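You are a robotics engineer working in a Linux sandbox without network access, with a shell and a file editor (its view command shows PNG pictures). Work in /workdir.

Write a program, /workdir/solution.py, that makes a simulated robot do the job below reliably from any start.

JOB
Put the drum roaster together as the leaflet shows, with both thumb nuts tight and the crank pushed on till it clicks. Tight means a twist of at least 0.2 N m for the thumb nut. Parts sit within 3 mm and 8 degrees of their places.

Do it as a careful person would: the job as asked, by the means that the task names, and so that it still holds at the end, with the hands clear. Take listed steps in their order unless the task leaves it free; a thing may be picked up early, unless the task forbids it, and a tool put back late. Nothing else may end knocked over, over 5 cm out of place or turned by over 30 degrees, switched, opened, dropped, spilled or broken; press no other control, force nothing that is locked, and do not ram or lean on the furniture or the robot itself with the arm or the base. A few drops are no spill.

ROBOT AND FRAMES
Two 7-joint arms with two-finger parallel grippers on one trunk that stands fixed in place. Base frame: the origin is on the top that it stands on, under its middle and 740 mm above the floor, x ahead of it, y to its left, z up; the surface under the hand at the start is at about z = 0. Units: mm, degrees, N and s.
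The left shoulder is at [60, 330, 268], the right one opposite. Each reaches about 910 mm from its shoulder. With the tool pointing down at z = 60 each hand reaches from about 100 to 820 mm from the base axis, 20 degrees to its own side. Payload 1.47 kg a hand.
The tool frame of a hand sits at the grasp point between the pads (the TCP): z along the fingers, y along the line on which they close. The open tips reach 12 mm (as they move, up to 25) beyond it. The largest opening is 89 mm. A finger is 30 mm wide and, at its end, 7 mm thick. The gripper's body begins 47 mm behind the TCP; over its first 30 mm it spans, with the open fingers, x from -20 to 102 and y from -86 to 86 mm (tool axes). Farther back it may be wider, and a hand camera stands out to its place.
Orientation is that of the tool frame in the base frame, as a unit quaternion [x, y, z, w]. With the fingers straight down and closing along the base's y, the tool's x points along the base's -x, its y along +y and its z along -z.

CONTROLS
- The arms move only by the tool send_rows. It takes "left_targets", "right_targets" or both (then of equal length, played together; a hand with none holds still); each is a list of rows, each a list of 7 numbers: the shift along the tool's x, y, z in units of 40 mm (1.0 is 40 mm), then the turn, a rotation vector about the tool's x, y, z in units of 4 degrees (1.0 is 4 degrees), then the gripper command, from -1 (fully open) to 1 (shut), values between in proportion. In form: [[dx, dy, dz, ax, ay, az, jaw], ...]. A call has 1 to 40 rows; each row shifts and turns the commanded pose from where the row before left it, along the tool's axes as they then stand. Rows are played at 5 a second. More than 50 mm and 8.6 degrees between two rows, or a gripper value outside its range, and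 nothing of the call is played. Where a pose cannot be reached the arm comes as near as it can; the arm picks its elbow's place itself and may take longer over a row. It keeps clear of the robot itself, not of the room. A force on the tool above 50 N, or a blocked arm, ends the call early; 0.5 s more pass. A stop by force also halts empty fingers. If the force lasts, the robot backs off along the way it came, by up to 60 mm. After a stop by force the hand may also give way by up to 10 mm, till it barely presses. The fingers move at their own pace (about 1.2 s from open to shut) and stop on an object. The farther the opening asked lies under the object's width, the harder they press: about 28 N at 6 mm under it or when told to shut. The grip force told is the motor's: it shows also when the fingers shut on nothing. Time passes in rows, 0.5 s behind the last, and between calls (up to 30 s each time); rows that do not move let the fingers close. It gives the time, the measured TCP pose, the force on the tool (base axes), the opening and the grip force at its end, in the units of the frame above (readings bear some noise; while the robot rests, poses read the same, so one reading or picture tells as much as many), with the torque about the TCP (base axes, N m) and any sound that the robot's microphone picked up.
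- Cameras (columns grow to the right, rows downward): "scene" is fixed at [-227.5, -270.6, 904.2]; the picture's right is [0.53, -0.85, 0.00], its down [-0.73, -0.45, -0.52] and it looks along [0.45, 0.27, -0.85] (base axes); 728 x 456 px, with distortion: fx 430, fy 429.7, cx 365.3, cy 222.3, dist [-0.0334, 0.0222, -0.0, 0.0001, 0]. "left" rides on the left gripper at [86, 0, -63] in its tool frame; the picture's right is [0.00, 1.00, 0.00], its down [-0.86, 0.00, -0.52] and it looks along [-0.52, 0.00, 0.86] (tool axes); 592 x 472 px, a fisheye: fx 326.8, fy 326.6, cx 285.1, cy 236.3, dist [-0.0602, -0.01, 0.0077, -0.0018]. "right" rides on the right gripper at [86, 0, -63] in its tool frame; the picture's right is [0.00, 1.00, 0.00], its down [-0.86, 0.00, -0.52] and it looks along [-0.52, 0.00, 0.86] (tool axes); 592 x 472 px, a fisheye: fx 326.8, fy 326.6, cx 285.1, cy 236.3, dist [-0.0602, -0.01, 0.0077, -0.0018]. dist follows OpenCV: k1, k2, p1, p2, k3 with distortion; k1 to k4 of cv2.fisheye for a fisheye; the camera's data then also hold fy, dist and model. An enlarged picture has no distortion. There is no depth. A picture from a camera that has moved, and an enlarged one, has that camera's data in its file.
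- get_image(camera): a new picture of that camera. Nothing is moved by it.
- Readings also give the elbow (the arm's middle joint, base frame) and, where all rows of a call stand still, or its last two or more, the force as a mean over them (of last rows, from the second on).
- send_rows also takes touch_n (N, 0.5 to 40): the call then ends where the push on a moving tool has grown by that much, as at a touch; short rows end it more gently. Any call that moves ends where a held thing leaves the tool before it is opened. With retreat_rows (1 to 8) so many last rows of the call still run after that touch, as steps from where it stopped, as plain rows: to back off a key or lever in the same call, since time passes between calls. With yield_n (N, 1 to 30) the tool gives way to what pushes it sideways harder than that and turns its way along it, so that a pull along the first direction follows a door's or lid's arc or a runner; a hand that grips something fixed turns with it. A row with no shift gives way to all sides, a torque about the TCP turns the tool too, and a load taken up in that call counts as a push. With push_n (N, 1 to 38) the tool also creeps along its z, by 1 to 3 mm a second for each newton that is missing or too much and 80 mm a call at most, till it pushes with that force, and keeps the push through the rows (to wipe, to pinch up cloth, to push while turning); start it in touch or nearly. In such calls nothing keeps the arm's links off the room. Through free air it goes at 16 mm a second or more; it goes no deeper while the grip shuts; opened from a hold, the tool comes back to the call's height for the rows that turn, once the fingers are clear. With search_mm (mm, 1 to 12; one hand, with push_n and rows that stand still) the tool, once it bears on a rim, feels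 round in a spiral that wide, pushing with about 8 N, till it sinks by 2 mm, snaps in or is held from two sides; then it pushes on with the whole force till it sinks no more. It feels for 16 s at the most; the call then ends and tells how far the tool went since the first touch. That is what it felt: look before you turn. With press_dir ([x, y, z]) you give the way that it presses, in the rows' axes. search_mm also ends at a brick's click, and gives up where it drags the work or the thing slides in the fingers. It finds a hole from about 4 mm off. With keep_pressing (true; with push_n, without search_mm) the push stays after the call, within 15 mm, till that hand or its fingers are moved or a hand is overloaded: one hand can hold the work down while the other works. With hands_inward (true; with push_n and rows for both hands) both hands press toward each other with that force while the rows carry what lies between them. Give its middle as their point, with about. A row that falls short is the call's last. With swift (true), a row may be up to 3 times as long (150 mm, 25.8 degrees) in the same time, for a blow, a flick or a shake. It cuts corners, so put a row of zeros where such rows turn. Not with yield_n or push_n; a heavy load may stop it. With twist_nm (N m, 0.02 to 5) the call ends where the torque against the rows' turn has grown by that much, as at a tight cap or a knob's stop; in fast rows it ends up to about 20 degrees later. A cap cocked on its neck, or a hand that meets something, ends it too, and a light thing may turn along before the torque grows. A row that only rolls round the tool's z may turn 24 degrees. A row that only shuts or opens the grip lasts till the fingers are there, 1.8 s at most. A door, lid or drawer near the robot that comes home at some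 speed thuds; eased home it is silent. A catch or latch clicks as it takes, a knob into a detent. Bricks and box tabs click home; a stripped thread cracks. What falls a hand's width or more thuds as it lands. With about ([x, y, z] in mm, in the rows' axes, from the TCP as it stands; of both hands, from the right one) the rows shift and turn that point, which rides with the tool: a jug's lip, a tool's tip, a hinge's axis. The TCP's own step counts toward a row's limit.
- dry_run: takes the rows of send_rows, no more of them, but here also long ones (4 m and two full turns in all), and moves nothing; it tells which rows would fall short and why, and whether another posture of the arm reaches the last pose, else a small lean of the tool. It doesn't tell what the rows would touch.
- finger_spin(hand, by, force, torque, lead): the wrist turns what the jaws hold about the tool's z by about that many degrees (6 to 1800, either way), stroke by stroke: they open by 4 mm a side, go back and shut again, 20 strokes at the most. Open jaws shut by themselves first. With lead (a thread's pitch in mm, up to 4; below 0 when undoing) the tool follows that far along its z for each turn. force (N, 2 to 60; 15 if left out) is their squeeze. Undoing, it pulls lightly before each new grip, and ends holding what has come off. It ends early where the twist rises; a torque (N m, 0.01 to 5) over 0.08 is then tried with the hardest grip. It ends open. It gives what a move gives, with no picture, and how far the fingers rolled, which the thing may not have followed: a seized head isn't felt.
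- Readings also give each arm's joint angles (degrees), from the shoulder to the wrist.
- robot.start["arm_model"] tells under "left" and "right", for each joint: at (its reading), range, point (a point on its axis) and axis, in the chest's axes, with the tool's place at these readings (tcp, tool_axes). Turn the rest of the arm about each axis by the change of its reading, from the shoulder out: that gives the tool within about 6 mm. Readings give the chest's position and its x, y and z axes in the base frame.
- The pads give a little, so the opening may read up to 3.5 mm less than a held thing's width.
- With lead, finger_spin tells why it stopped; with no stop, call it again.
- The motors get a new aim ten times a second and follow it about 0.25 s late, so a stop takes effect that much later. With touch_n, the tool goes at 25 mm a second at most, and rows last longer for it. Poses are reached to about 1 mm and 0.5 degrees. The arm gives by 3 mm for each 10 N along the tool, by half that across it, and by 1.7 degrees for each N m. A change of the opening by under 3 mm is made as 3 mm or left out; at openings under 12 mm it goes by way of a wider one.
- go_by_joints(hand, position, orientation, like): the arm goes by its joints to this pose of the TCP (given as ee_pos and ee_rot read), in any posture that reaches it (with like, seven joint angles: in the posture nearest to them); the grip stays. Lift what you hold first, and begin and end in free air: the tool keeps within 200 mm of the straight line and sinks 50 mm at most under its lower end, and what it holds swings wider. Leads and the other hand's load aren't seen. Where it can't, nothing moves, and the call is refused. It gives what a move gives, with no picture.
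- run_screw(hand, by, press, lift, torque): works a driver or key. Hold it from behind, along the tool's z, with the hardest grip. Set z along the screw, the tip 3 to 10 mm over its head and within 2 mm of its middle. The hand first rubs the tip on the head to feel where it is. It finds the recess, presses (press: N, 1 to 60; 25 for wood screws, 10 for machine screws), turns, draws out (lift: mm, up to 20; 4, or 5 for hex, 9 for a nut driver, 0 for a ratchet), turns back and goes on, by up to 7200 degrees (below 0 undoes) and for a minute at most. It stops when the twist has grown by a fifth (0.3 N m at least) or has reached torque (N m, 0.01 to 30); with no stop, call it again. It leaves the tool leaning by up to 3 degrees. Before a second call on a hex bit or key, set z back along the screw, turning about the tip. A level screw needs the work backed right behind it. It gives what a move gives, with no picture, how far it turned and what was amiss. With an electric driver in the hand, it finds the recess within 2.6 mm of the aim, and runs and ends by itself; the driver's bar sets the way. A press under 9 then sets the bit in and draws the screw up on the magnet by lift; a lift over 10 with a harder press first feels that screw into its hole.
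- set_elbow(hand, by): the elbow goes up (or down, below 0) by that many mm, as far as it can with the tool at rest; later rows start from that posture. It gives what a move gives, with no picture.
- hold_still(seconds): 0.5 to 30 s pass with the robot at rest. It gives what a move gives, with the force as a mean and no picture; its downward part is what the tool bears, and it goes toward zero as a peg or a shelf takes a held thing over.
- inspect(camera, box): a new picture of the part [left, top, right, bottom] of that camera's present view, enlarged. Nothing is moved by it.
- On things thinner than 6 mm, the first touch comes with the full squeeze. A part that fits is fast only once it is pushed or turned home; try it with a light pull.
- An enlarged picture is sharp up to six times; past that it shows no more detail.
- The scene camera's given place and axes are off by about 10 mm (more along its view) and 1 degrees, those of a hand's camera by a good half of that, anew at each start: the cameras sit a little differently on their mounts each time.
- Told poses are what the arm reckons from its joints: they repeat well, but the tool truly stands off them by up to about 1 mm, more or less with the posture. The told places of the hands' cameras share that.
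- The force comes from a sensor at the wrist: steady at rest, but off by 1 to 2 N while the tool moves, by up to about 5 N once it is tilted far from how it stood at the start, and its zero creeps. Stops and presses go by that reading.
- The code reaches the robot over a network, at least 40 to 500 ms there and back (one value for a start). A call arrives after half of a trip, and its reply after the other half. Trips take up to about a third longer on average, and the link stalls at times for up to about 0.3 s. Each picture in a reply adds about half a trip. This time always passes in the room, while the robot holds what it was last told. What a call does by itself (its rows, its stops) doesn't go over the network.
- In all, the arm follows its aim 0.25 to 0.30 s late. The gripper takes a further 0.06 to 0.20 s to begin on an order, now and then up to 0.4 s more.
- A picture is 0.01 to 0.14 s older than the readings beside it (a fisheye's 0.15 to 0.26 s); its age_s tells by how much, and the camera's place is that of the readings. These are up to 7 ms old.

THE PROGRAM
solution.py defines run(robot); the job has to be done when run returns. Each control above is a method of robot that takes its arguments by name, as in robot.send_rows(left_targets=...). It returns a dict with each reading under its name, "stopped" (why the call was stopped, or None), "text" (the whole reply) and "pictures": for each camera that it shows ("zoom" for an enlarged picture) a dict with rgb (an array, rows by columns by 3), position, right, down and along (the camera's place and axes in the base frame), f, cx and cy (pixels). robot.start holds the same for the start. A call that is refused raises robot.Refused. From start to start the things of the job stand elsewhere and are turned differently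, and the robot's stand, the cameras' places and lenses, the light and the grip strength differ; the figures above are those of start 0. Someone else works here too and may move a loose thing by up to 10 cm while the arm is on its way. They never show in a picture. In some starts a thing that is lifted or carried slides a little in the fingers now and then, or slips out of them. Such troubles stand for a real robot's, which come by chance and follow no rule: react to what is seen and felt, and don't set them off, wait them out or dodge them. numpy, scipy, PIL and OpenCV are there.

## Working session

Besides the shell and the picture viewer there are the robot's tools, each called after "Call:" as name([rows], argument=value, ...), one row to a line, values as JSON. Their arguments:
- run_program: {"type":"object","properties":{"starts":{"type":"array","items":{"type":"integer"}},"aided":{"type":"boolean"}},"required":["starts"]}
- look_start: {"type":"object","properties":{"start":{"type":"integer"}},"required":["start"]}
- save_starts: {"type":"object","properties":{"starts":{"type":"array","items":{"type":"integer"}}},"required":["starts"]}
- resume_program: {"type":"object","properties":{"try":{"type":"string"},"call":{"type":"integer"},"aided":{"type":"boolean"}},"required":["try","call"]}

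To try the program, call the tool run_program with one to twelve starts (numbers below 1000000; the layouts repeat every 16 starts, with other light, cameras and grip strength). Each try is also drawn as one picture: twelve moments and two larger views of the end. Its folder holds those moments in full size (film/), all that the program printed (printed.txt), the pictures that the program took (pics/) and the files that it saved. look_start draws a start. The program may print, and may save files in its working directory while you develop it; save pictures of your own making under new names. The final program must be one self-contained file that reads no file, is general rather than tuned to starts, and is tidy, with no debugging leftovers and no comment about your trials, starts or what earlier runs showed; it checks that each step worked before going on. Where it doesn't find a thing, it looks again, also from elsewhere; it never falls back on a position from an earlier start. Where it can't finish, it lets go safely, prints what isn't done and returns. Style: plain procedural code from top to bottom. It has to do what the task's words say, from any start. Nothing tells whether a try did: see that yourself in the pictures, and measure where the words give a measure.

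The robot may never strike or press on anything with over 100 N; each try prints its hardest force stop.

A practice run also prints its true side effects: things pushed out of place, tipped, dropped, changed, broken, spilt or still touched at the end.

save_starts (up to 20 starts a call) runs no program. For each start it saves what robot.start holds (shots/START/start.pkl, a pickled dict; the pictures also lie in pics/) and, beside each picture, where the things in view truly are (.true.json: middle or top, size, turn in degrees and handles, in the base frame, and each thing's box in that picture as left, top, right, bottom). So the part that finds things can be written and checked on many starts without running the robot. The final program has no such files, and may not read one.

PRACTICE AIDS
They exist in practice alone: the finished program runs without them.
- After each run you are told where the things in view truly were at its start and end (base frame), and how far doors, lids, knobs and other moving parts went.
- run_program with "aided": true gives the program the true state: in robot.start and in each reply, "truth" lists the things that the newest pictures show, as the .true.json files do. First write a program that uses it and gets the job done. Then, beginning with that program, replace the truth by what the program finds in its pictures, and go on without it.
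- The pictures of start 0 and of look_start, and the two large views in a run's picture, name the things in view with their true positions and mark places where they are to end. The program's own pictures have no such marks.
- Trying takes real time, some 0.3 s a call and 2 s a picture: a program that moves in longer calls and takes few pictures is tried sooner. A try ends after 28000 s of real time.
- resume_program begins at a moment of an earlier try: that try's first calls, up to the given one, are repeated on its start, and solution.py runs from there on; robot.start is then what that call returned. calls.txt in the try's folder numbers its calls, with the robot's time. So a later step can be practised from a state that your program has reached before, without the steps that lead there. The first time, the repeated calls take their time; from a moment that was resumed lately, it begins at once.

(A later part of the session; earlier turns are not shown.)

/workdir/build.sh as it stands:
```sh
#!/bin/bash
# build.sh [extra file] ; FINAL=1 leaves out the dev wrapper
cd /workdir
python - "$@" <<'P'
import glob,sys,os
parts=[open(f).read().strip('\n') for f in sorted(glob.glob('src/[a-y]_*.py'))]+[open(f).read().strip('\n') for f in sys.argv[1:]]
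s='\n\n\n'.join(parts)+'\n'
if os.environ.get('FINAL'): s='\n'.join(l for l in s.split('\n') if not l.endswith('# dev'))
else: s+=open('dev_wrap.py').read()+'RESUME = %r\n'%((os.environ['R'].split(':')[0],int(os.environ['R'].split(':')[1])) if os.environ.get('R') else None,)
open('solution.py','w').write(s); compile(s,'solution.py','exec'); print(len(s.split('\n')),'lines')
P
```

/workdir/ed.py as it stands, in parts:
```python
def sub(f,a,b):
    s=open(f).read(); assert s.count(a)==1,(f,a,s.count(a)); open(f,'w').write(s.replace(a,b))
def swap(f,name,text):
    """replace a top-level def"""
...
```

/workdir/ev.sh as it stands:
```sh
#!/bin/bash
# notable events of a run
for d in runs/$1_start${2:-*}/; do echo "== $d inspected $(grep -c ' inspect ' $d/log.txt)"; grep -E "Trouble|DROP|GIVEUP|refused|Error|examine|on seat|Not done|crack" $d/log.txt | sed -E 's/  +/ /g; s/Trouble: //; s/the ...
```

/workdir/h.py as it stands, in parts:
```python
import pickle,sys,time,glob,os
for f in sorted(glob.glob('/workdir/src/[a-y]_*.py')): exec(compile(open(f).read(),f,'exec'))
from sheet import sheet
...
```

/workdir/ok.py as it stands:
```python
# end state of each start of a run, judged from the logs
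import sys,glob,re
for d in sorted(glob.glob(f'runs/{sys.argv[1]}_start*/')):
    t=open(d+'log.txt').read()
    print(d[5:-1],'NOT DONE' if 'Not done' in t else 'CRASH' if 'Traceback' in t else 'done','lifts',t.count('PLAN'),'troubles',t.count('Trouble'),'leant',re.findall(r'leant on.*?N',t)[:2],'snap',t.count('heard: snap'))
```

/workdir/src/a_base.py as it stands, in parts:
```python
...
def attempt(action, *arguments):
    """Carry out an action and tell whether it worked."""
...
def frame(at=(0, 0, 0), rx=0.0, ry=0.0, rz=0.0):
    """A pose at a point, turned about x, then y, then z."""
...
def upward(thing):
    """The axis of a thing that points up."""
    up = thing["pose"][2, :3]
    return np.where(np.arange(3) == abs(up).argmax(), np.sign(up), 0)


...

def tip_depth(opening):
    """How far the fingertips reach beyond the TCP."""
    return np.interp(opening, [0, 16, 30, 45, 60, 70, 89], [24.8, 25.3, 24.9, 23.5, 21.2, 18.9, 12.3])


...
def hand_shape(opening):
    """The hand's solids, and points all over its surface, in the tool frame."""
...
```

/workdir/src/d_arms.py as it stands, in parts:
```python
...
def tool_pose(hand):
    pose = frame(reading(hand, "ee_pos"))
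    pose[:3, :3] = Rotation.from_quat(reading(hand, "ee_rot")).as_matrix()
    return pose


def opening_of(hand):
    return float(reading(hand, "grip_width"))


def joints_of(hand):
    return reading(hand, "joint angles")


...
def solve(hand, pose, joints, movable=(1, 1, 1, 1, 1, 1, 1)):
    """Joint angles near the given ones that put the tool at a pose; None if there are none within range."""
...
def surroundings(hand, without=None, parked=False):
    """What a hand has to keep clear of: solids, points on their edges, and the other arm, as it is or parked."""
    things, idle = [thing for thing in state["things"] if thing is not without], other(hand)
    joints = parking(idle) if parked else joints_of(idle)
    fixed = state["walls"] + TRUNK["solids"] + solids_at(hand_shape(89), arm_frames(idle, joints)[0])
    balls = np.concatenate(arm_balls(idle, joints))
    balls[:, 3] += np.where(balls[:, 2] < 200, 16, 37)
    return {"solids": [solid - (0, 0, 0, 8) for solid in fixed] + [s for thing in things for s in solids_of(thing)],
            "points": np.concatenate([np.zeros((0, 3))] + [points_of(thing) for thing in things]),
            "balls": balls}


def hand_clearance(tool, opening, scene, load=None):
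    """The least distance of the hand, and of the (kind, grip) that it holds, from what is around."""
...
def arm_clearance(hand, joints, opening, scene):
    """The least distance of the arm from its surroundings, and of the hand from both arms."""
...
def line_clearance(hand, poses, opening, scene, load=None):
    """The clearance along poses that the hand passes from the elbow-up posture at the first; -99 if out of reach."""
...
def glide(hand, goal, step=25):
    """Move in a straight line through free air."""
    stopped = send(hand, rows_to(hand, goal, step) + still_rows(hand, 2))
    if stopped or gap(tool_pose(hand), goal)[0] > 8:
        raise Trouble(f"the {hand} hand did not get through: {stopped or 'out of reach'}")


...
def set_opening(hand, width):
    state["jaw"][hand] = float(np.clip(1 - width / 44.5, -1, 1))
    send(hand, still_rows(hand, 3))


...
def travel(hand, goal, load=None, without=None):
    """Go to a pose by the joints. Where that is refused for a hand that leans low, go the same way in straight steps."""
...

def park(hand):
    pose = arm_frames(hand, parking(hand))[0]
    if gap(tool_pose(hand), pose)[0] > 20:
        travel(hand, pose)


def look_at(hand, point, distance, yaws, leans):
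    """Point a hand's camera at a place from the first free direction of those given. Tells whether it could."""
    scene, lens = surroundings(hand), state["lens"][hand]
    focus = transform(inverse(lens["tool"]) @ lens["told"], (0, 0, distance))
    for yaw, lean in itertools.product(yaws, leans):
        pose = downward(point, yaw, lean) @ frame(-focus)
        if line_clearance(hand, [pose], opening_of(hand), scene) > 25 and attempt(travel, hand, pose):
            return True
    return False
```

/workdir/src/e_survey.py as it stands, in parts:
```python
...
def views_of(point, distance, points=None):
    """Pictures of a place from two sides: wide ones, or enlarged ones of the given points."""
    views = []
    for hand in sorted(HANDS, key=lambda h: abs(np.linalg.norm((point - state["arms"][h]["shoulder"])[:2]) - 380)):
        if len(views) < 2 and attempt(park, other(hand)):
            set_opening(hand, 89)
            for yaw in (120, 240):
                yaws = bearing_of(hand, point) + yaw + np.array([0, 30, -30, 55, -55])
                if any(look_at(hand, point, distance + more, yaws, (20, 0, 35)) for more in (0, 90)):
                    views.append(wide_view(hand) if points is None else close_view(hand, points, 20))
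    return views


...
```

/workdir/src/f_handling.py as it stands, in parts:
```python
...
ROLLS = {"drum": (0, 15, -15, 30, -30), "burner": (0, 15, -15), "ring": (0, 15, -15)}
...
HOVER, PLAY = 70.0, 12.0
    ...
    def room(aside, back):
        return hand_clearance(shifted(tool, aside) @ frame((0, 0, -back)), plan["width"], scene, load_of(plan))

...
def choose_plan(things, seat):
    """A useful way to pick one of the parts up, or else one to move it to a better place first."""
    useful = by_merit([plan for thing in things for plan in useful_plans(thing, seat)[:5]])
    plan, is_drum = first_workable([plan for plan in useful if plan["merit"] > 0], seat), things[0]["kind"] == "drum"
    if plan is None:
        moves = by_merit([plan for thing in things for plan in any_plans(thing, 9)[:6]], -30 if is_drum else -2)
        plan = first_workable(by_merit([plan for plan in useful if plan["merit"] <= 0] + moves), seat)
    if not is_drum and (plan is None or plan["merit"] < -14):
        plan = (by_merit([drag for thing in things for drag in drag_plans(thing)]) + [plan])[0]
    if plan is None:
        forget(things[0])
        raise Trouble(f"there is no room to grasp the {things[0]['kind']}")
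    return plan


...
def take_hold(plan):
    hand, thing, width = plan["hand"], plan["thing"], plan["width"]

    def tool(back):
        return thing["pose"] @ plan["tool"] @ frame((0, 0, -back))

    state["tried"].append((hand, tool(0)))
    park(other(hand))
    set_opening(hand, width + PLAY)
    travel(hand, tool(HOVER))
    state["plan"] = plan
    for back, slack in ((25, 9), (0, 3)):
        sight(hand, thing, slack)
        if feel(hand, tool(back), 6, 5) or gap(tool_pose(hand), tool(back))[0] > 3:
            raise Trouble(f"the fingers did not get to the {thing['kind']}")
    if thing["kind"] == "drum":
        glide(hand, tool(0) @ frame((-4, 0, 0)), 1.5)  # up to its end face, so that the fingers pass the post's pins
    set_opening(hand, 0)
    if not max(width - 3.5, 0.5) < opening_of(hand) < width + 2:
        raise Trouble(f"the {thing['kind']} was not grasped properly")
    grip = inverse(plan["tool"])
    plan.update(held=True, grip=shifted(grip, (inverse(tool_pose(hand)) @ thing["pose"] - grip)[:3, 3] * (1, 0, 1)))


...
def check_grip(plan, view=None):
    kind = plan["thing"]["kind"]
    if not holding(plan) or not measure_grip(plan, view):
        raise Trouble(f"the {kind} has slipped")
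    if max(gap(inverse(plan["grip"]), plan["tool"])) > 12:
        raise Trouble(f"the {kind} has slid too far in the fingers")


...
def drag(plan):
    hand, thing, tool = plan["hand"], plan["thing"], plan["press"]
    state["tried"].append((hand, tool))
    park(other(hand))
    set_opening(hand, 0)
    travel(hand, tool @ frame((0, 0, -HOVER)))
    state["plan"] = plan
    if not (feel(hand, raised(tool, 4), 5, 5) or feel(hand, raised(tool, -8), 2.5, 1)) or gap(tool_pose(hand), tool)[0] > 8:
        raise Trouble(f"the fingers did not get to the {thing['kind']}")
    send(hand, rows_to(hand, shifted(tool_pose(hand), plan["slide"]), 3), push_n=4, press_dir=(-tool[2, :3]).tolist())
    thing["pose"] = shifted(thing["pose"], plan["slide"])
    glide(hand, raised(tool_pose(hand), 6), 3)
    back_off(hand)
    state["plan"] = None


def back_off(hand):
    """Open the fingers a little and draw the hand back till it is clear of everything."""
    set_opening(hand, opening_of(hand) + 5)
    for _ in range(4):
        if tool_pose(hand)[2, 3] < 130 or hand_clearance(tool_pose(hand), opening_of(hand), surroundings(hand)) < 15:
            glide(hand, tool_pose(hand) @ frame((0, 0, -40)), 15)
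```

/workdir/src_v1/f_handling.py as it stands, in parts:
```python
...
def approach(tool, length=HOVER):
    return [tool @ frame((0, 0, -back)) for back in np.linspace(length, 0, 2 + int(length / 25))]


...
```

```bash
cd /workdir && cp -r src src_v3 && cat > /tmp/e.py <<'E'
import sys; sys.path.insert(0,'/workdir')
from ed import *
D,E_,F='src/d_arms.py','src/e_survey.py','src/f_handling.py'
sub(D,'''def park(hand):
''','''def approach(hand, goal, opening):
    """Go to a pose with an empty hand and set its opening. The fingers widen only there, where they have room."""
    if opening < opening_of(hand) - 1:
        set_opening(hand, opening)
    travel(hand, goal)
    if opening > opening_of(hand) + 1:
        set_opening(hand, opening)


def park(hand):
''')
sub(D,'''line_clearance(hand, [pose], opening_of(hand), scene) > 25 and attempt(travel, hand, pose):''','''line_clearance(hand, [pose], WIDE_OPEN, scene) > 25 and attempt(approach, hand, pose, WIDE_OPEN):''')
sub(D,'hand_shape(89)','hand_shape(WIDE_OPEN)')
sub(D,'1 - width / 44.5','1 - 2 * width / WIDE_OPEN')
sub('src/a_base.py','''def tip_depth(''','''WIDE_OPEN = 89


def tip_depth(''')
sub(E_,'''            set_opening(hand, 89)
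''','')
sub(F,'''    set_opening(hand, width + PLAY)
    travel(hand, tool(HOVER))
''','''    approach(hand, tool(HOVER), width + PLAY)
''')
sub(F,'''    set_opening(hand, 0)
    travel(hand, tool @ frame((0, 0, -HOVER)))
''','''    approach(hand, tool @ frame((0, 0, -HOVER)), 0)
''')
sub(F,'''plan["tool"])) > 12:''','''plan["tool"])) > (7 if kind == "drum" else 12):''')
sub(F,'''    if not is_drum and (plan is None or plan["merit"] < -14):
''','''    may_roll = things[0]["kind"] in ROLLS and not upward(things[0])[2]
    if not is_drum and (plan is None or plan["merit"] < -14 and not may_roll):
''')
swap(F,'back_off','''
def back_off(hand):
    """Open the fingers a little and draw the hand back till it is clear, as far as the arm has room."""
    set_opening(hand, opening_of(hand) + 5)
    scene, opening = surroundings(hand), opening_of(hand)
    for _ in range(4):
        tool, here = tool_pose(hand), joints_of(hand)
        goal = tool @ frame((0, 0, -40))
        there = solve(hand, goal, here)
        if there is None or tool[2, 3] > 130 and hand_clearance(tool, opening, scene) > 15:
            break
        if arm_clearance(hand, there, opening, scene) < min(0, arm_clearance(hand, here, opening, scene)) - 4:
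            break
        glide(hand, goal, 15)
''')
E
python /tmp/e.py && cat src/b_vision.py src/c_detect.py
```

```text
# ---------------------------------------------------------------- cameras

def make_view(picture, hand):
    """A picture with the told pose of its camera and the state of the hand."""
    told = frame(picture["position"])
    told[:3, :3] = Rotation.from_matrix(np.array([picture["right"], picture["down"], picture["along"]]).T).as_matrix()
    return dict(picture, hand=hand, told=told, tool=tool_pose(hand), opening=opening_of(hand))


def camera_pose(view):
    return view["told"] @ state["mount"][view["hand"]]


def project(view, points):
    camera = camera_pose(view)
    local = (points - camera[:3, 3]) @ camera[:3, :3]
    if view.get("model") != "fisheye":
        return local[..., :2] / np.maximum(local[..., 2:], 1e-3) * view["f"] + [view["cx"], view["cy"]]
    radius = np.linalg.norm(local[..., :2], axis=-1) + 1e-9
    angle = np.minimum(np.arctan2(radius, local[..., 2]), 1.4)
    bent = angle * np.polyval([*view["dist"][::-1], 1], angle ** 2)
    return local[..., :2] * (bent / radius)[..., None] * [view["f"], view["fy"]] + [view["cx"], view["cy"]]


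def in_picture(view, pixels):
    height, width = view["rgb"].shape[:2]
    inside = ((pixels > 4) & (pixels < [width - 5, height - 5])).all(-1)
    if view.get("model") == "fisheye":
        inside &= np.linalg.norm(pixels - [view["cx"], view["cy"]], axis=-1) < 0.92 * view["f"]
    return inside


def sample(image, pixels):
    pixels = np.clip(pixels, -10, 2000).astype(np.float32)
    return cv2.remap(image, pixels[..., 0], pixels[..., 1], cv2.INTER_LINEAR, borderMode=cv2.BORDER_REPLICATE)


def unobstructed(view):
    """Per pixel, whether the camera sees past its own hand."""
    if "free" not in view:
        view["free"] = np.ones(view["rgb"].shape[:2], np.uint8)
        for limits in finger_boxes(view["opening"]) + BODY_BOXES[:1]:
            points = transform(view["tool"], box(*limits, 8)["edges"][:, :3])
            cv2.fillConvexPoly(view["free"], cv2.convexHull(project(view, points).astype(np.int32)), 0)
        view["free"] = cv2.erode(view["free"], np.ones((21, 21)))
    return view["free"]


def wide_view(hand):
    return make_view(state["robot"].get_image(camera=hand)["pictures"][hand], hand)


def close_view(hand, points, margin=10):
    """An enlarged picture of the given points, with a margin in mm."""
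    lens = state["lens"][hand]
    now = dict(lens, told=tool_pose(hand) @ inverse(lens["tool"]) @ lens["told"])
    pixels = project(now, np.asarray(points, float))
    pad = margin * lens["f"] / np.linalg.norm(np.mean(points, 0) - now["told"][:3, 3])
    limit = np.array(lens["rgb"].shape[1::-1]) - 1
    low = np.clip(pixels.min(0) - pad, 0, limit - 60)
    high = np.clip(pixels.max(0) + pad, low + 60, limit)
    reply = state["robot"].inspect(camera=hand, box=[int(v) for v in (*low, *high)])
    return make_view(reply["pictures"]["zoom"], hand)


# ---------------------------------------------------------------- fitting shapes to pictures

def tones(view):
    if "tones" not in view:
        view["tones"] = cv2.GaussianBlur(np.sqrt(view["rgb"].astype(np.float32) + 8) * 20, (0, 0), 0.8)
    return view["tones"]


def outline(form, pose, view, blockers=()):
    """The points of a shape's edges that a view shows, their edge normals in it, and its pixels per mm."""
    eye = camera_pose(view)[:3, 3]
    local_eye = transform(inverse(pose), eye)
    centre, axis, (radius, slope, side) = form["rounds"][:, :3], form["rounds"][:, 3:6], form["rounds"][:, 6:].T
    height = ((local_eye - centre) * axis).sum(1)
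    toward = local_eye - centre - height[:, None] * axis
    reach = np.linalg.norm(toward, axis=1) + 1e-9
    cosine = np.clip((radius + slope * height) / reach, -1, 1)
    outward = (cosine[:, None] * toward + (side * np.sqrt(1 - cosine ** 2))[:, None] * np.cross(axis, toward))
    outward /= reach[:, None]
    points = np.r_[form["edges"][:, :3], centre + radius[:, None] * outward]
    tangents = np.r_[form["edges"][:, 3:], axis + slope[:, None] * outward]
    world = transform(pose, points)
    pixels = project(view, world)
    along = project(view, transform(pose, points + 0.1 * tangents)) - pixels
    length = np.linalg.norm(along, axis=1)
    scale = view["f"] / np.linalg.norm(world - eye, axis=1)
    keep = np.flatnonzero(in_picture(view, pixels) & (length > 0.02 * scale))
    keep = keep[~hidden(form["solids"], points[keep], local_eye)]
    keep = keep[~hidden(finger_solids(view["tool"], view["opening"]) + list(blockers), world[keep], eye)]
    return points[keep], (along[keep] / length[keep, None]) @ [[0, 1], [-1, 0]], scale[keep]


def edges_across(view, pixels, normals, reach):
    """Offsets (pixels) and strengths (0 to 1) of the picture's edges along each normal."""
    steps = np.arange(-reach - 3, reach + 4, dtype=float)
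    paths = pixels[:, None] + steps[None, :, None] * normals[:, None]
    sideways = (normals @ [[0, 1], [-1, 0]])[:, None]
    profile = sum(sample(tones(view), paths + k * sideways) for k in (-2, 0, 2)) / 3
    slope = np.linalg.norm(profile[:, 2:] - profile[:, :-2], axis=2) / 2
    before, peak, after = slope[:, :-2], slope[:, 1:-1], slope[:, 2:]
    is_edge = (peak >= before) & (peak > after) & (peak > 2) & (peak > 0.15 * peak.max(1, keepdims=True))
    offsets = steps[2:-2] + 0.5 * (before - after) / np.minimum(before - 2 * peak + after, -1e-6)
    return np.where(is_edge, offsets, 1e3), np.where(is_edge, np.minimum(peak / 12, 1), 0)


def fit(kind, pose, views, freedom, reaches=(3, 1.5, 0.8, 0.5), blockers=(), pivot=None):
    """Refine a pose so that the shape's edges meet those in the views.

    freedom holds the expected errors along and about the axes of the pivot (the pose itself if left out).
    Returns the pose and the share of the edge points that found an edge.
    """
    pivot = pose if pivot is None else pivot
    relative, prior, change = inverse(pivot) @ pose, np.asarray(freedom, float) ** -2, np.zeros(6)
    for reach in reaches:
        slopes, offsets, strengths, pixel_sizes = [], [], [], []
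        poses = [pivot @ twist(change + nudge) @ relative for nudge in np.r_[np.zeros((1, 6)), 0.01 * np.eye(6)]]
        for view in views:
            points, normals, scale = outline(SHAPES[kind], poses[0], view, blockers)
            if len(points) < 5:
                continue
            pixels = np.array([project(view, transform(p, points)) for p in poses])
            slopes.append(((pixels[1:] - pixels[0]) * normals).sum(2).T / 0.01 / scale[:, None])
            offset, strength = edges_across(view, pixels[0], normals, int(max(2, reach * scale.mean())) + 1)
            offsets.append(offset / scale[:, None])
            strengths.append(strength)
            pixel_sizes.append(1 / scale)
        if sum(len(s) for s in slopes) < 15:
            return pose, 0.0
        width = max(o.shape[1] for o in offsets)
        offsets, strengths = [np.concatenate([np.pad(a, ((0, 0), (0, width - a.shape[1]))) for a in arrays])
                              for arrays in (offsets, strengths)]
        slopes, pixel_sizes = np.concatenate(slopes), np.concatenate(pixel_sizes)
        rows, move = np.arange(len(slopes)), np.zeros(6)
        for tolerance in np.geomspace(reach, reach / 3, 7):
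            spread = np.hypot(tolerance, 0.6 * pixel_sizes)
            weights = strengths * np.exp(-0.5 * ((offsets - (slopes @ move)[:, None]) / spread[:, None]) ** 2)
            best = weights.argmax(1)
            weight = weights[rows, best]
            weighted = slopes.T * (0.2 * weight / spread ** 2)
            move = np.linalg.solve(weighted @ slopes + np.diag(prior), weighted @ offsets[rows, best] - prior * change)
        change += move
    return pivot @ twist(change) @ relative, float(weight.mean())


def edge_field(view, blur):
    """Per pixel, how clearly an edge runs there and which way (as the doubled angle)."""
    smooth = cv2.GaussianBlur(tones(view), (0, 0), max(0.5, blur / 3))
    gx, gy = (cv2.Sobel(smooth, cv2.CV_32F, dx, 1 - dx) / 8 for dx in (1, 0))
    xx, yy, xy = (np.einsum("ijk,ijk->ij", a, b) for a, b in ((gx, gx), (gy, gy), (gx, gy)))
    return cv2.GaussianBlur(np.dstack([xx - yy, 2 * xy]) / (xx + yy + 16)[..., None], (0, 0), max(blur, 0.7))


def match(kind, pose, views, shifts, turns, blockers=(), pivot=None):
    """The best of a grid of shifts along the pivot's axes and turns about its z."""
    pivot = pose if pivot is None else pivot
    grid = np.array(list(itertools.product(*shifts)), float) @ pivot[:3, :3].T
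    step = max(ticks[1] - ticks[0] for ticks in shifts[:2] if len(ticks) > 1)
    fields = [edge_field(view, 0.4 * step * view["f"] / gap(camera_pose(view), pose)[0]) for view in views]
    best = (-np.inf, pose)
    for turn in turns:
        turned_pose = pivot @ frame(rz=turn) @ inverse(pivot) @ pose
        total = np.zeros(len(grid))
        for view, edges in zip(views, fields):
            points, normals, _ = outline(SHAPES[kind], turned_pose, view, blockers)
            if len(points) < 5:
                continue
            few = np.linspace(0, len(points) - 1, min(len(points), 250)).astype(int)
            pixels = project(view, transform(turned_pose, points[few]) + grid[:, None])
            field = sample(edges, pixels) * in_picture(view, pixels)[..., None]
            nx, ny = normals[few].T
            total += (field * np.c_[nx * nx - ny * ny, 2 * nx * ny]).sum(2).mean(1) * len(points)
        if total.max() > best[0]:
            best = (total.max(), shifted(turned_pose, grid[total.argmax()]))
    return best[1]


# ---------------------------------------------------------------- finding things on the bench
# Pictures are projected onto level planes. A thing's top face shows true to shape on the plane at its
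# own height, where a template of its edges and of its contrast with the bench's colour picks it out.

COLOURS = {"stand": "brass", "leaflet": "any", "drum": "any", "screen": "steel", "pan": "steel", "burner": "brass",
           "crank": "red", "cap": "brass", "nut": "steel", "ring": "black"}
PATCHES = {"stand": block(-35, 35, -56, -40, 0, 1), "leaflet": block(-210, 210, 0, 16, 0, 1)}


def has_heading(thing):
    return thing["kind"] not in ("burner", "ring", "nut") or abs(thing["pose"][2, 2]) < 0.7


def grounded(kind, pose):
    """The pose raised or lowered till the shape touches the bench."""
    heights = points_of({"kind": kind, "pose": pose})[:, 2]
    return raised(pose, -heights.min()) if len(heights) else pose


def rest(kind, level, least, step, tilt=0, spin=0, hole=0, lift=0):
    """A way to lie: the level that shows it, the least score of its template, and the turns to try."""
    lying = {"kind": kind, "pose": raised(grounded(kind, frame(ry=-tilt) @ frame(rz=spin)), lift)}
    period = 180 if kind in ("pan", "cap", "drum") and tilt != 90 else 360
    turns = np.arange(0, period, step) if has_heading(lying) else [0]
    return lying | {"level": level, "least": least, "turns": turns, "tilt": tilt, "spin": spin, "hole": hole}


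STAND = rest("stand", PLATE, 0, 3, lift=PLATE) | {"turns": span(30, 3) - 90}
LEAFLET = rest("leaflet", 0, 0.6, 1) | {"turns": span(35, 1) - 90}
RESTS = {  # first the way in which each part is laid out, then those in which it may land when it falls
    "drum": [rest("drum", DRUM_REST, 0.45, 5, lift=DRUM_REST - 45), rest("drum", 45, 0.45, 5)],
    "screen": [rest("screen", 95, 0.95, 3), rest("screen", 3, 0.6, 3, 90, 90), rest("screen", 25, 0.6, 3, 90, -90)],
    "pan": [rest("pan", 18, 1.0, 4), rest("pan", 18, 1.0, 4, 180), rest("pan", 109, 0.6, 4, 90),
            rest("pan", 57, 0.6, 4, 90, 90)],
    "burner": [rest("burner", 30, 0.65, 6, hole=11), rest("burner", 21, 0.3, 6, 90), rest("burner", 41, 0.65, 6, 180)],
    "crank": [rest("crank", 11, 0.33, 6), rest("crank", 11, 0.33, 6, 180), rest("crank", 7, 0.33, 6, 90)],
    "cap": [rest("cap", 14, 0.85, 6), rest("cap", 14, 0.7, 6, 180), rest("cap", 16, 0.7, 6, 90),
            rest("cap", 54, 0.7, 6, 90, 90)],
    "nut": [rest("nut", 14, 0.95, 10, hole=3), rest("nut", 10, 0.8, 10, 180, hole=3), rest("nut", 14, 0.2, 10, 90)],
    "ring": [rest("ring", 18, 0.65, 10, hole=13.5), rest("ring", 18, 0.65, 10, 180, hole=12), rest("ring", 17, 0.25, 10, 90)],
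}


def ramp(value, start, end):
    return np.clip((value - start) / (end - start), 0, 1).astype(np.float32)


def colour_map(view, colour):
    """Per pixel, how far it has a colour (0 to 1). Colours are judged against that of the bare bench."""
    if "colours" not in view:
        rgb = cv2.GaussianBlur(view["rgb"].astype(np.float32), (0, 0), 0.6) + 8
        ratio, lit = np.log(rgb[..., 0] / rgb[..., 1]), rgb[..., 1] > 35
        bench = np.median(rgb[lit & (ratio < np.percentile(ratio[lit], 8) + 0.12)], 0)
        red, green, blue = np.log(rgb / bench).transpose(2, 0, 1)
        warm, yellow = red - green, green - blue
        covered = ramp(warm, 0.14, 0.34)
        maps = {"any": covered, "bare": 1 - covered, "black": ramp(green, -0.3, -0.7), "red": ramp(warm, 0.55, 0.8),
                "steel": covered * ramp(green, -0.5, -0.2) * ramp(yellow, 0.4, 0.2) * ramp(warm, 1.0, 0.8),
                "brass": covered * np.maximum(ramp(yellow, 0.2, 0.5), 0.7 * ramp(rgb[..., 0], 235, 255))}
        view["colours"] = {name: np.uint8(255 * share) for name, share in maps.items()}
    return view["colours"][colour] / np.float32(255)


def level_grid(area, level, cell):
    xs, ys = np.meshgrid(np.arange(area[0], area[1], cell), np.arange(area[2], area[3], cell), indexing="ij")
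    return np.stack([xs, ys, np.full(xs.shape, level)], -1).astype(np.float32)


def top_view(views, area, level, colour):
    """Edge directions (as doubled angles) and a colour on a level plane, in cells of 2 mm; and which were seen."""
    grid = level_grid(area, level, 2)
    total, weights = np.zeros(grid.shape, np.float32), np.full(grid.shape[:2], 1e-9, np.float32)
    for view in views:
        pixels = project(view, grid).astype(np.float32)
        eye = camera_pose(view)[:3, 3]
        rays = np.linalg.norm(grid - eye, axis=2)
        seen = in_picture(view, pixels) & (sample(unobstructed(view), pixels) > 0.5) & (rays < 2.2 * (eye[2] - level))
        fine = sample(tones(view), cv2.resize(pixels, None, fx=2, fy=2))
        gx, gy = (cv2.Sobel(fine, cv2.CV_32F, 1 - d, d) / 8 for d in (1, 0))
        xx, yy, xy = (np.einsum("ijk,ijk->ij", a, b) for a, b in ((gx, gx), (gy, gy), (gx, gy)))
        field = cv2.resize(np.dstack([xx - yy, 2 * xy]) / (xx + yy + 40)[..., None], grid.shape[1::-1],
                           interpolation=cv2.INTER_AREA)
        weight = seen * (eye[2] - level) ** 2 / rays ** 4 * 1e5
        total += np.dstack([field, sample(colour_map(view, colour), pixels)]) * weight[..., None]
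        weights += weight
    return total / weights[..., None], weights > 1e-6


def templates(lying):
    """For each turn of a resting thing, weights for the edge directions and the colour on its level."""
    kind, pose = lying["kind"], lying["pose"]
    points, tangents = points_of(lying), SHAPES[kind]["edges"][:, 3:] @ pose[:3, :3].T
    half = int(np.linalg.norm(points[:, :2], axis=1).max(initial=212 * (kind == "leaflet")) / 2) + 7
    used = (abs(points[:, 2] - lying["level"] - 2.2) < 4.55) & (abs(tangents[:, 2]) < 0.1)
    fine, coarse = (level_grid((-2 * half, 2 * half + 1) * 2, -1, cell) for cell in (1, 2))
    solids = solids_at(PATCHES.get(kind, SHAPES[kind]), pose)
    covered = np.array([hidden(solids, row, 1e6 * AXES[2]) for row in fine])
    covered &= np.linalg.norm(fine[..., :2], axis=2) >= lying["hole"]
    depth = np.where(covered, distance_transform_edt(covered) - 0.5, 0.5 - distance_transform_edt(~covered))
    for turn in lying["turns"]:
        spin = frame(rz=turn)
        local = transform(inverse(spin), coarse)
        inside = sample(depth, local[..., 1::-1] + 2 * half)
        core, halo = np.clip(inside + 0.5, 0, 1), (inside < -2) & (inside > -10)
        if kind == "leaflet":
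            halo &= local[..., 1] < 12
        pattern = np.zeros((*inside.shape, 3), np.float32)
        pattern[..., 2] = core / core.sum() - halo / halo.sum()
        cells = np.rint(transform(spin, points[used])[:, :2] / 2).astype(int) + half
        tx, ty = transform(spin, tangents[used])[:, :2].T
        np.add.at(pattern, tuple(cells.T), np.c_[ty * ty - tx * tx, -2 * tx * ty, 0 * tx] / max(len(cells), 1))
        yield pattern


def candidates(lying, views, area, count):
    """The poses in an area where a thing may rest in the given way, best first, with their scores."""
    patterns = list(templates(lying))
    half = len(patterns[0]) // 2
    field, known = top_view(views, np.add(area, np.array([-2, 2, -2, 2]) * half), lying["level"], COLOURS[lying["kind"]])
    best, best_turn = -1.0, 0.0
    for turn, pattern in zip(lying["turns"], patterns):
        score = cv2.matchTemplate(field, pattern, cv2.TM_CCORR)
        best, best_turn = np.maximum(best, score), np.where(score > best, turn, best_turn)
    best[~known[half:-half, half:-half]] = -1
    found = []
    for _ in range(count):
        i, j = np.unravel_index(best.argmax(), best.shape)
        found.append((frame((area[0] + 2 * i, area[2] + 2 * j, 0), rz=best_turn[i, j]) @ lying["pose"], float(best[i, j])))
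        cv2.circle(best, (int(j), int(i)), max(10, half // 2), -1, -1)
    return found


def clearest(views, point, blockers, count):
    """The views that show a place best: from near and from above."""
    def merit(view):
        eye, pixel = camera_pose(view)[:3, 3], project(view, point[None, None])
        seen = in_picture(view, pixel).all() and sample(unobstructed(view), pixel).all()
        return seen * (eye[2] - point[2]) / np.sum((eye - point) ** 2) * (1 - 0.9 * hidden(blockers, point[None], eye)[0])
    return sorted(views, key=merit, reverse=True)[:count]


def on_bench(thing, views, slack, blockers):
    """Refine the pose of a resting thing, within slack mm. Returns it with its support."""
    kind, pose, turning = thing["kind"], thing["pose"], has_heading(thing)
    shifts = span(slack, 1.5), span(slack, 1.5), [0]
    pose = match(kind, pose, views, shifts, span(1.5 * slack * turning, 3), blockers, frame(middle_of(thing)))
    lean = 3 if kind == "crank" else 0.2
    return fit(kind, pose, views, (3, 3, 0.5, lean, lean, 3 if turning else 0.01), blockers=blockers,
               pivot=frame(middle_of(thing)))


def overlaps(thing, others):
    middle = middle_of(thing)
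    inner = np.maximum(middle + (points_of(thing) - middle) * (0.8, 0.8, 0.5), (-np.inf, -np.inf, PLATE + 1))
    return (distances([solid for o in others for solid in solids_of(o)], inner) < 0).mean() > 0.15


def floor_at(point, solids):
    """The height of the bench at a point, or of something low that lies there."""
    levels = np.arange(0.5, 14)
    inside = distances(solids, np.array([(*point[:2], level) for level in levels])) < 0
    return 0.0 if inside[-1] else levels[inside].max(initial=-0.5) + 0.5


def identify(rests, views, area, least_support):
    """The things in an area that rest in one of the given ways, likeliest first, apart from the known ones."""
    blockers = [solid for thing in state["things"] for solid in solids_of(thing)]
    found, things = [], []
    for lying in rests:
        for pose, score in candidates(lying, views, area, 6):
            thing = {"kind": lying["kind"], "pose": pose}
            thing["pose"] = raised(pose, floor_at(middle_of(thing), blockers) * (thing["kind"] != "drum"))
            if score < lying["least"] or overlaps(thing, state["things"]):
                continue
            best = clearest(views, np.r_[middle_of(thing)[:2], lying["level"]], blockers, 4)
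            pose, support = on_bench(thing, best, 6, blockers)
            print("   ", thing["kind"], lying["tilt"], untwist(pose).round(1), round(score, 2), round(support, 2))  # dev
            if support > least_support:
                found.append((support * (1 + score), thing | {"pose": right_way_round(thing["kind"], pose, best)}))
    for _, thing in sorted(found, key=lambda item: -item[0]):
        if not overlaps(thing, things) and all(np.linalg.norm(middle_of(thing) - middle_of(o)) > 20 for o in things):
            things.append(thing)
    return things


def right_way_round(kind, pose, views):
    """The drum's ends differ only in the spline. A fallen screen's ends look alike, so it is taken to have just tipped."""
    if kind == "drum":
        return max(pose, pose @ frame(rz=180), key=lambda p: fit("spline", p, views, [0.3] * 6, (1.5, 0.8))[1])
    if kind == "screen" and abs(pose[2, 2]) < 0.7:
        return min(pose, pose @ frame((0, 0, 94.7), ry=180), key=lambda p: gap(p, state["last seen"]["pose"])[1])
    return pose


def evidence_for(kind, pose, surplus, views, blockers):
    """How many edge points speak for a pose beyond chance, given by how much its support exceeds that of chance."""
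    return surplus * sum(len(outline(SHAPES[kind], pose, view, blockers)[0]) for view in views)


def fit_leaning(thing, views, blockers):
    """Refine the pose of a thing that may lean on something. Returns it with the evidence for it."""
    pose, support = fit(thing["kind"], thing["pose"], views, (3, 3, 4, 8, 8, 4), (5, 3, 3, 1.5, 0.8, 0.5), blockers,
                        frame(middle_of(thing)))
    return pose, evidence_for(thing["kind"], pose, support - 0.36, views, blockers)


def recognise(kind, point, views):
    """How a part lies near a point on the bench, from close views. Returns its pose with the evidence for it."""
    blockers = [solid for thing in state["things"] for solid in solids_of(thing) if distances([solid], point[None]) < 200]
    found, shifts = [], (span(18, 2), span(18, 2), [0])
    for lying in RESTS[kind]:
        place = (point - middle_of(lying)) * (1, 1, 0) + (0, 0, floor_at(point, blockers) * (kind != "drum"))
        for turns in np.array_split(lying["turns"], 1 + lying["turns"][-1] // 45):
            thing = {"kind": kind, "pose": shifted(lying["pose"], place)}
            thing["pose"] = match(kind, thing["pose"], views, shifts, turns, blockers, frame(middle_of(thing)))
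            thing["pose"], support = on_bench(thing, views, 4, blockers)
            found += [(thing["pose"], evidence_for(kind, thing["pose"], support - 0.3, views, blockers)),
                      fit_leaning(thing, views, blockers)]
    found = [(pose, evidence) for pose, evidence in found
             if grounded(kind, pose)[2, 3] < pose[2, 3] + 2 and not overlaps({"kind": kind, "pose": pose}, state["things"])]
    pose, evidence = max(found, key=lambda item: item[1], default=(frame(point), 0))
    return right_way_round(kind, pose, views), evidence


def recognise_perched(seated, height, views, blockers):
    """How a part lies askew on its seat, up to a height above it. Returns its pose with the evidence for it."""
    kind, pivot, found = seated["kind"], frame(middle_of(seated), rz=heading(seated["pose"])), []
    shifts, turns = (span(12, 2.4), span(12, 2.4), np.arange(0, height, 2.4)), span(40 * has_heading(seated), 10)
    for rx, ry in itertools.product(span(30, 15), repeat=2):
        pose = match(kind, pivot @ frame(rx=rx, ry=ry) @ inverse(pivot) @ seated["pose"], views, shifts, turns, blockers, pivot)
        found.append(fit_leaning({"kind": kind, "pose": pose}, views, blockers))
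    return max(found, key=lambda item: item[1])
```

```bash
cd /workdir && FINAL=1 ./build.sh && awk 'length>120' solution.py | wc -l && (python -m pyflakes solution.py 2>&1 | head); ./build.sh && python -c "import ast;ast.parse(open('solution.py').read())"
```

```text
1945 lines
25
python3.13: No module named pyflakes
2050 lines
```

Call:
run_program(starts=[53,54,55,56,57], aided=true)

```text
start 53: the program ran to its end; ended at 1272 s after 503 calls; force stops 0; side effects: none; picture: runs/031_start53/film.png
truly, at the start (base frame, mm): chaff pan middle [173.0, -83.0, 9.0], turned 29.0 degrees; spirit burner middle [170.0, 154.0, 21.0], turned 176.0 degrees; flame ring middle [201.0, -321.0, 9.0], turned -164.0 degrees; wind screen middle [246.0, 323.0, 48.0], turned 163.0 degrees; roasting drum middle [320.0, -212.0, 52.0], turned -90.0 degrees; bearing cap middle [332.0, 166.0, 7.0], turned -176.0 degrees; bearing cap middle [428.0, 44.0, 7.0], turned -17.0 degrees; thumb nut middle [192.0, 68.0, 7.0], turned 127.0 degrees; thumb nut middle [55.0, 153.0, 7.0], turned 55.0 degrees; roaster crank middle [405.0, -327.0, 11.0], turned -21.0 degrees; leaflet middle [571.0, -81.0, 133.0], turned -90.0 degrees; drum rest middle [312.0, -212.0, 6.0], turned -90.0 degrees
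truly, at the end (base frame, mm): chaff pan middle [326.0, -11.0, 15.0], turned -89.0 degrees; spirit burner middle [325.0, -11.0, 30.0], turned -35.0 degrees; flame ring middle [325.0, -12.0, 51.0], turned -32.0 degrees; wind screen middle [369.0, -12.0, 54.0], turned -89.0 degrees; roasting drum middle [325.0, -20.0, 125.0], turned 0.0 degrees; bearing cap middle [325.0, -97.0, 132.0], turned 90.0 degrees; bearing cap middle [324.0, 73.0, 132.0], turned -90.0 degrees; thumb nut middle [343.0, 73.0, 146.0], turned 41.0 degrees; thumb nut middle [344.0, -97.0, 146.0], turned -180.0 degrees; roaster crank middle [321.0, -142.0, 98.0], turned -180.0 degrees; burr spindle middle [396.0, 579.0, 67.0], turned -90.0 degrees; grounds drawer middle [252.0, 568.0, 22.0], turned -90.0 degrees; drilled block middle [396.0, 579.0, 10.0], turned -90.0 degrees; wooden crank grip middle [227.0, 473.0, 19.0], turned -90.0 degrees; mill crank middle [349.0, 473.0, 15.0], turned 0.0 degrees; leaflet middle [594.0, 740.0, 133.0], turned -90.0 degrees

start 54: the program ran to its end; ended at 1051 s after 420 calls; force stops 0; side effects: none; picture: runs/031_start54/film.png
truly, at the start (base frame, mm): chaff pan middle [169.0, -3.0, 9.0], turned 69.0 degrees; spirit burner middle [260.0, 270.0, 21.0], turned -179.0 degrees; flame ring middle [249.0, -455.0, 9.0], turned 132.0 degrees; wind screen middle [331.0, 101.0, 48.0], turned -179.0 degrees; roasting drum middle [390.0, -273.0, 52.0], turned -102.0 degrees; bearing cap middle [488.0, 26.0, 7.0], turned -74.0 degrees; bearing cap middle [460.0, 104.0, 7.0], turned -118.0 degrees; thumb nut middle [326.0, 169.0, 7.0], turned -68.0 degrees; thumb nut middle [199.0, -202.0, 7.0], turned -30.0 degrees; roaster crank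 middle [193.0, -283.0, 11.0], turned 17.0 degrees; drum rest middle [382.0, -271.0, 6.0], turned -102.0 degrees
truly, at the end (base frame, mm): chaff pan middle [370.0, -70.0, 15.0], turned -87.0 degrees; spirit burner middle [370.0, -69.0, 30.0], turned 35.0 degrees; wind screen middle [413.0, -67.0, 54.0], turned -86.0 degrees; roasting drum middle [370.0, -77.0, 125.0], turned -177.0 degrees; bearing cap middle [375.0, -155.0, 132.0], turned -87.0 degrees; bearing cap middle [365.0, 15.0, 132.0], turned -87.0 degrees; thumb nut middle [383.0, 16.0, 146.0], turned 105.0 degrees; thumb nut middle [392.0, -154.0, 146.0], turned -162.0 degrees; roaster crank middle [373.0, -200.0, 98.0], turned -177.0 degrees; burr spindle middle [411.0, 523.0, 67.0], turned -87.0 degrees; grounds drawer middle [268.0, 505.0, 22.0], turned -87.0 degrees; drilled block middle [411.0, 523.0, 10.0], turned -87.0 degrees; leaflet middle [601.0, 694.0, 133.0], turned -87.0 degrees; wooden crank grip middle [248.0, 409.0, 19.0], turned -87.0 degrees; mill crank middle [369.0, 416.0, 15.0], turned 3.0 degrees; ring burr middle [231.0, 804.0, 13.0], turned -87.0 degrees

start 55: the program ran to its end; ended at 1309 s after 539 calls; force stops 0; side effects: none; picture: runs/031_start55/film.png
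truly, at the start (base frame, mm): chaff pan middle [215.0, -191.0, 9.0], turned -98.0 degrees; spirit burner middle [430.0, -3.0, 21.0], turned 113.0 degrees; flame ring middle [190.0, -353.0, 9.0], turned -159.0 degrees; wind screen middle [146.0, 109.0, 48.0], turned -42.0 degrees; roasting drum middle [362.0, -363.0, 52.0], turned -88.0 degrees; bearing cap middle [254.0, 153.0, 7.0], turned 86.0 degrees; bearing cap middle [317.0, 84.0, 7.0], turned 69.0 degrees; thumb nut middle [280.0, 16.0, 7.0], turned -153.0 degrees; thumb nut middle [112.0, -216.0, 7.0], turned 151.0 degrees; roaster crank middle [430.0, -500.0, 11.0], turned -84.0 degrees; leaflet middle [616.0, -228.0, 133.0], turned -94.0 degrees
truly, at the end (base frame, mm): chaff pan middle [352.0, -175.0, 15.0], turned -97.0 degrees; spirit burner middle [351.0, -175.0, 30.0], turned -62.0 degrees; flame ring middle [351.0, -175.0, 51.0], turned 105.0 degrees; wind screen middle [395.0, -180.0, 54.0], turned -97.0 degrees; roasting drum middle [350.0, -183.0, 125.0], turned -7.0 degrees; bearing cap middle [342.0, -260.0, 132.0], turned -96.0 degrees; bearing cap middle [362.0, -91.0, 132.0], turned 83.0 degrees; thumb nut middle [379.0, -93.0, 146.0], turned -87.0 degrees; thumb nut middle [359.0, -262.0, 146.0], turned -147.0 degrees; roaster crank middle [335.0, -304.0, 98.0], turned 173.0 degrees; ring burr middle [367.0, 709.0, 13.0], turned -97.0 degrees; grounds drawer middle [352.0, 409.0, 22.0], turned -97.0 degrees; mill hopper middle [506.0, 733.0, 28.0], turned -97.0 degrees; burr spindle middle [496.0, 401.0, 67.0], turned -97.0 degrees

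start 56: the program ran to its end; ended at 999 s after 405 calls; force stops 0; side effects: none; picture: runs/031_start56/film.png
truly, at the start (base frame, mm): chaff pan middle [163.0, 174.0, 9.0], turned 1.0 degrees; spirit burner middle [459.0, -10.0, 21.0], turned 58.0 degrees; flame ring middle [106.0, -97.0, 9.0], turned 78.0 degrees; wind screen middle [423.0, 266.0, 48.0], turned -101.0 degrees; roasting drum middle [269.0, -193.0, 52.0], turned -91.0 degrees; bearing cap middle [141.0, 88.0, 7.0], turned 180.0 degrees; bearing cap middle [202.0, 254.0, 7.0], turned -84.0 degrees; thumb nut middle [328.0, 173.0, 7.0], turned -128.0 degrees; thumb nut middle [350.0, 218.0, 7.0], turned 162.0 degrees; roaster crank middle [193.0, -326.0, 11.0], turned 106.0 degrees; mill crank middle [394.0, 493.0, 15.0], turned -4.0 degrees; burr spindle middle [449.0, 594.0, 67.0], turned -94.0 degrees; wooden crank grip middle [272.0, 501.0, 19.0], turned -94.0 degrees; drilled block middle [449.0, 594.0, 10.0], turned -94.0 degrees; grounds drawer middle [305.0, 594.0, 22.0], turned -94.0 degrees; leaflet middle [600.0, -43.0, 133.0], turned -95.0 degrees
truly, at the end (base frame, mm): chaff pan middle [332.0, 12.0, 15.0], turned -94.0 degrees; spirit burner middle [333.0, 12.0, 30.0], turned 84.0 degrees; flame ring middle [333.0, 12.0, 51.0], turned -176.0 degrees; wind screen middle [377.0, 8.0, 54.0], turned -94.0 degrees; roasting drum middle [332.0, 3.0, 125.0], turned -4.0 degrees; bearing cap middle [339.0, 96.0, 132.0], turned 85.0 degrees; bearing cap middle [327.0, -74.0, 132.0], turned 86.0 degrees; thumb nut middle [345.0, -75.0, 146.0], turned 63.0 degrees; thumb nut middle [357.0, 95.0, 146.0], turned 170.0 degrees; roaster crank middle [320.0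, -119.0, 98.0], turned 176.0 degrees; burr spindle middle [449.0, 594.0, 67.0], turned -94.0 degrees; grounds drawer middle [305.0, 594.0, 22.0], turned -94.0 degrees; wooden crank grip middle [272.0, 501.0, 19.0], turned -94.0 degrees; drilled block middle [449.0, 594.0, 10.0], turned -94.0 degrees; mill crank middle [394.0, 493.0, 15.0], turned -4.0 degrees

start 57: the program ran to its end; ended at 1514 s after 669 calls; force stops 0; side effects: none; picture: runs/031_start57/film.png
truly, at the start (base frame, mm): chaff pan middle [133.0, -79.0, 9.0], turned 80.0 degrees; spirit burner middle [438.0, 118.0, 21.0], turned 177.0 degrees; flame ring middle [216.0, 104.0, 9.0], turned 110.0 degrees; wind screen middle [41.0, 158.0, 48.0], turned 138.0 degrees; roasting drum middle [343.0, -313.0, 52.0], turned -103.0 degrees; bearing cap middle [278.0, 112.0, 7.0], turned -148.0 degrees; bearing cap middle [270.0, 193.0, 7.0], turned 105.0 degrees; thumb nut middle [417.0, -128.0, 7.0], turned 177.0 degrees; thumb nut middle [138.0, 29.0, 7.0], turned 0.0 degrees; roaster crank middle [280.0, -460.0, 11.0], turned 23.0 degrees; drum rest middle [335.0, -311.0, 6.0], turned -103.0 degrees; leaflet middle [602.0, -109.0, 133.0], turned -96.0 degrees
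truly, at the end (base frame, mm): chaff pan middle [329.0, -82.0, 15.0], turned -96.0 degrees; spirit burner middle [329.0, -82.0, 30.0], turned 121.0 degrees; flame ring middle [330.0, -81.0, 51.0], turned -66.0 degrees; wind screen middle [373.0, -86.0, 54.0], turned -96.0 degrees; roasting drum middle [328.0, -89.0, 125.0], turned -6.0 degrees; bearing cap middle [338.0, 3.0, 132.0], turned -96.0 degrees; bearing cap middle [321.0, -166.0, 132.0], turned -95.0 degrees; thumb nut middle [339.0, -168.0, 146.0], turned 34.0 degrees; thumb nut middle [356.0, 1.0, 146.0], turned 11.0 degrees; roaster crank middle [309.0, -210.0, 99.0], turned 174.0 degrees; burr spindle middle [463.0, 498.0, 67.0], turned -96.0 degrees; grounds drawer middle [319.0, 502.0, 22.0], turned -96.0 degrees; drilled block middle [463.0, 498.0, 10.0], turned -96.0 degrees; wooden crank grip middle [283.0, 410.0, 19.0], turned -96.0 degrees; ring burr middle [328.0, 803.0, 13.0], turned -96.0 degrees; mill crank middle [405.0, 398.0, 15.0], turned -6.0 degrees
```

```bash
cd /workdir && python ok.py 031; ./ev.sh 031; ls runs/031_start53; cat runs/031_start53/printed.txt | head -20
```

```text
031_start53 done lifts 15 troubles 1 leant [] snap 1
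031_start54 done lifts 14 troubles 0 leant [] snap 1
031_start55 done lifts 17 troubles 3 leant [] snap 1
031_start56 done lifts 12 troubles 0 leant [] snap 1
031_start57 done lifts 20 troubles 6 leant [] snap 1
== runs/031_start53/ inspected 10
[387 870] the nut was not grasped properly.
[419 939] examine nut [ 29. 143. 6.] [0. 0. 1.] 0 61
== runs/031_start54/ inspected 10
== runs/031_start55/ inspected 10
[74 135] SLIP did not get through
[93 177] examine pan [ 215. -192. 9.] [0. 0. 1.] 0 450
[133 260] SLIP did not get through
[151 296] examine burner [425. -11. 20.] [0. 0. 1.] 0 216
[164 321] SLIP was stopped
[181 354] examine burner [522. -5. 20.] [ 0. 0. -1.] 0 48
[213 417] examine burner [451. 5. 20.] [1. 0. 0.] 0 60
[229 450] ! go_by_joints refused it found no way there
[251 490] examine burner [446. -20. 22.] [0. 0. 1.] 0 209
== runs/031_start56/ inspected 10
== runs/031_start57/ inspected 10
[74 110] the pan is not where it was.
[107 172] examine pan [ 76. -132. 9.] [0. 0. 1.] 0 282
[119 212] the pan was not grasped properly.
[149 266] examine pan [ 75. -134. 9.] [0. 0. 1.] 0 332
[160 300] the pan has slid too far in the fingers.
[168 312] the pan is not where it was.
[203 378] examine pan [ 48. -134. 9.] [0. 0. 1.] 0 308
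[393 709] examine drum [ 327. -311. 52.] [0. 0. 1.] 0 108
[479 846] the nut was not grasped properly.
[498 877] examine nut [126. 47. 7.] [0. 0. 1.] 0 83
[554 1157] the nut was not grasped properly.
[574 1190] examine nut [ 423. -110. 7.] [0. 0. 1.] 0 76
calls.txt
film
film.png
log.txt
pics
pics.pkl
printed.txt
solution.py
```

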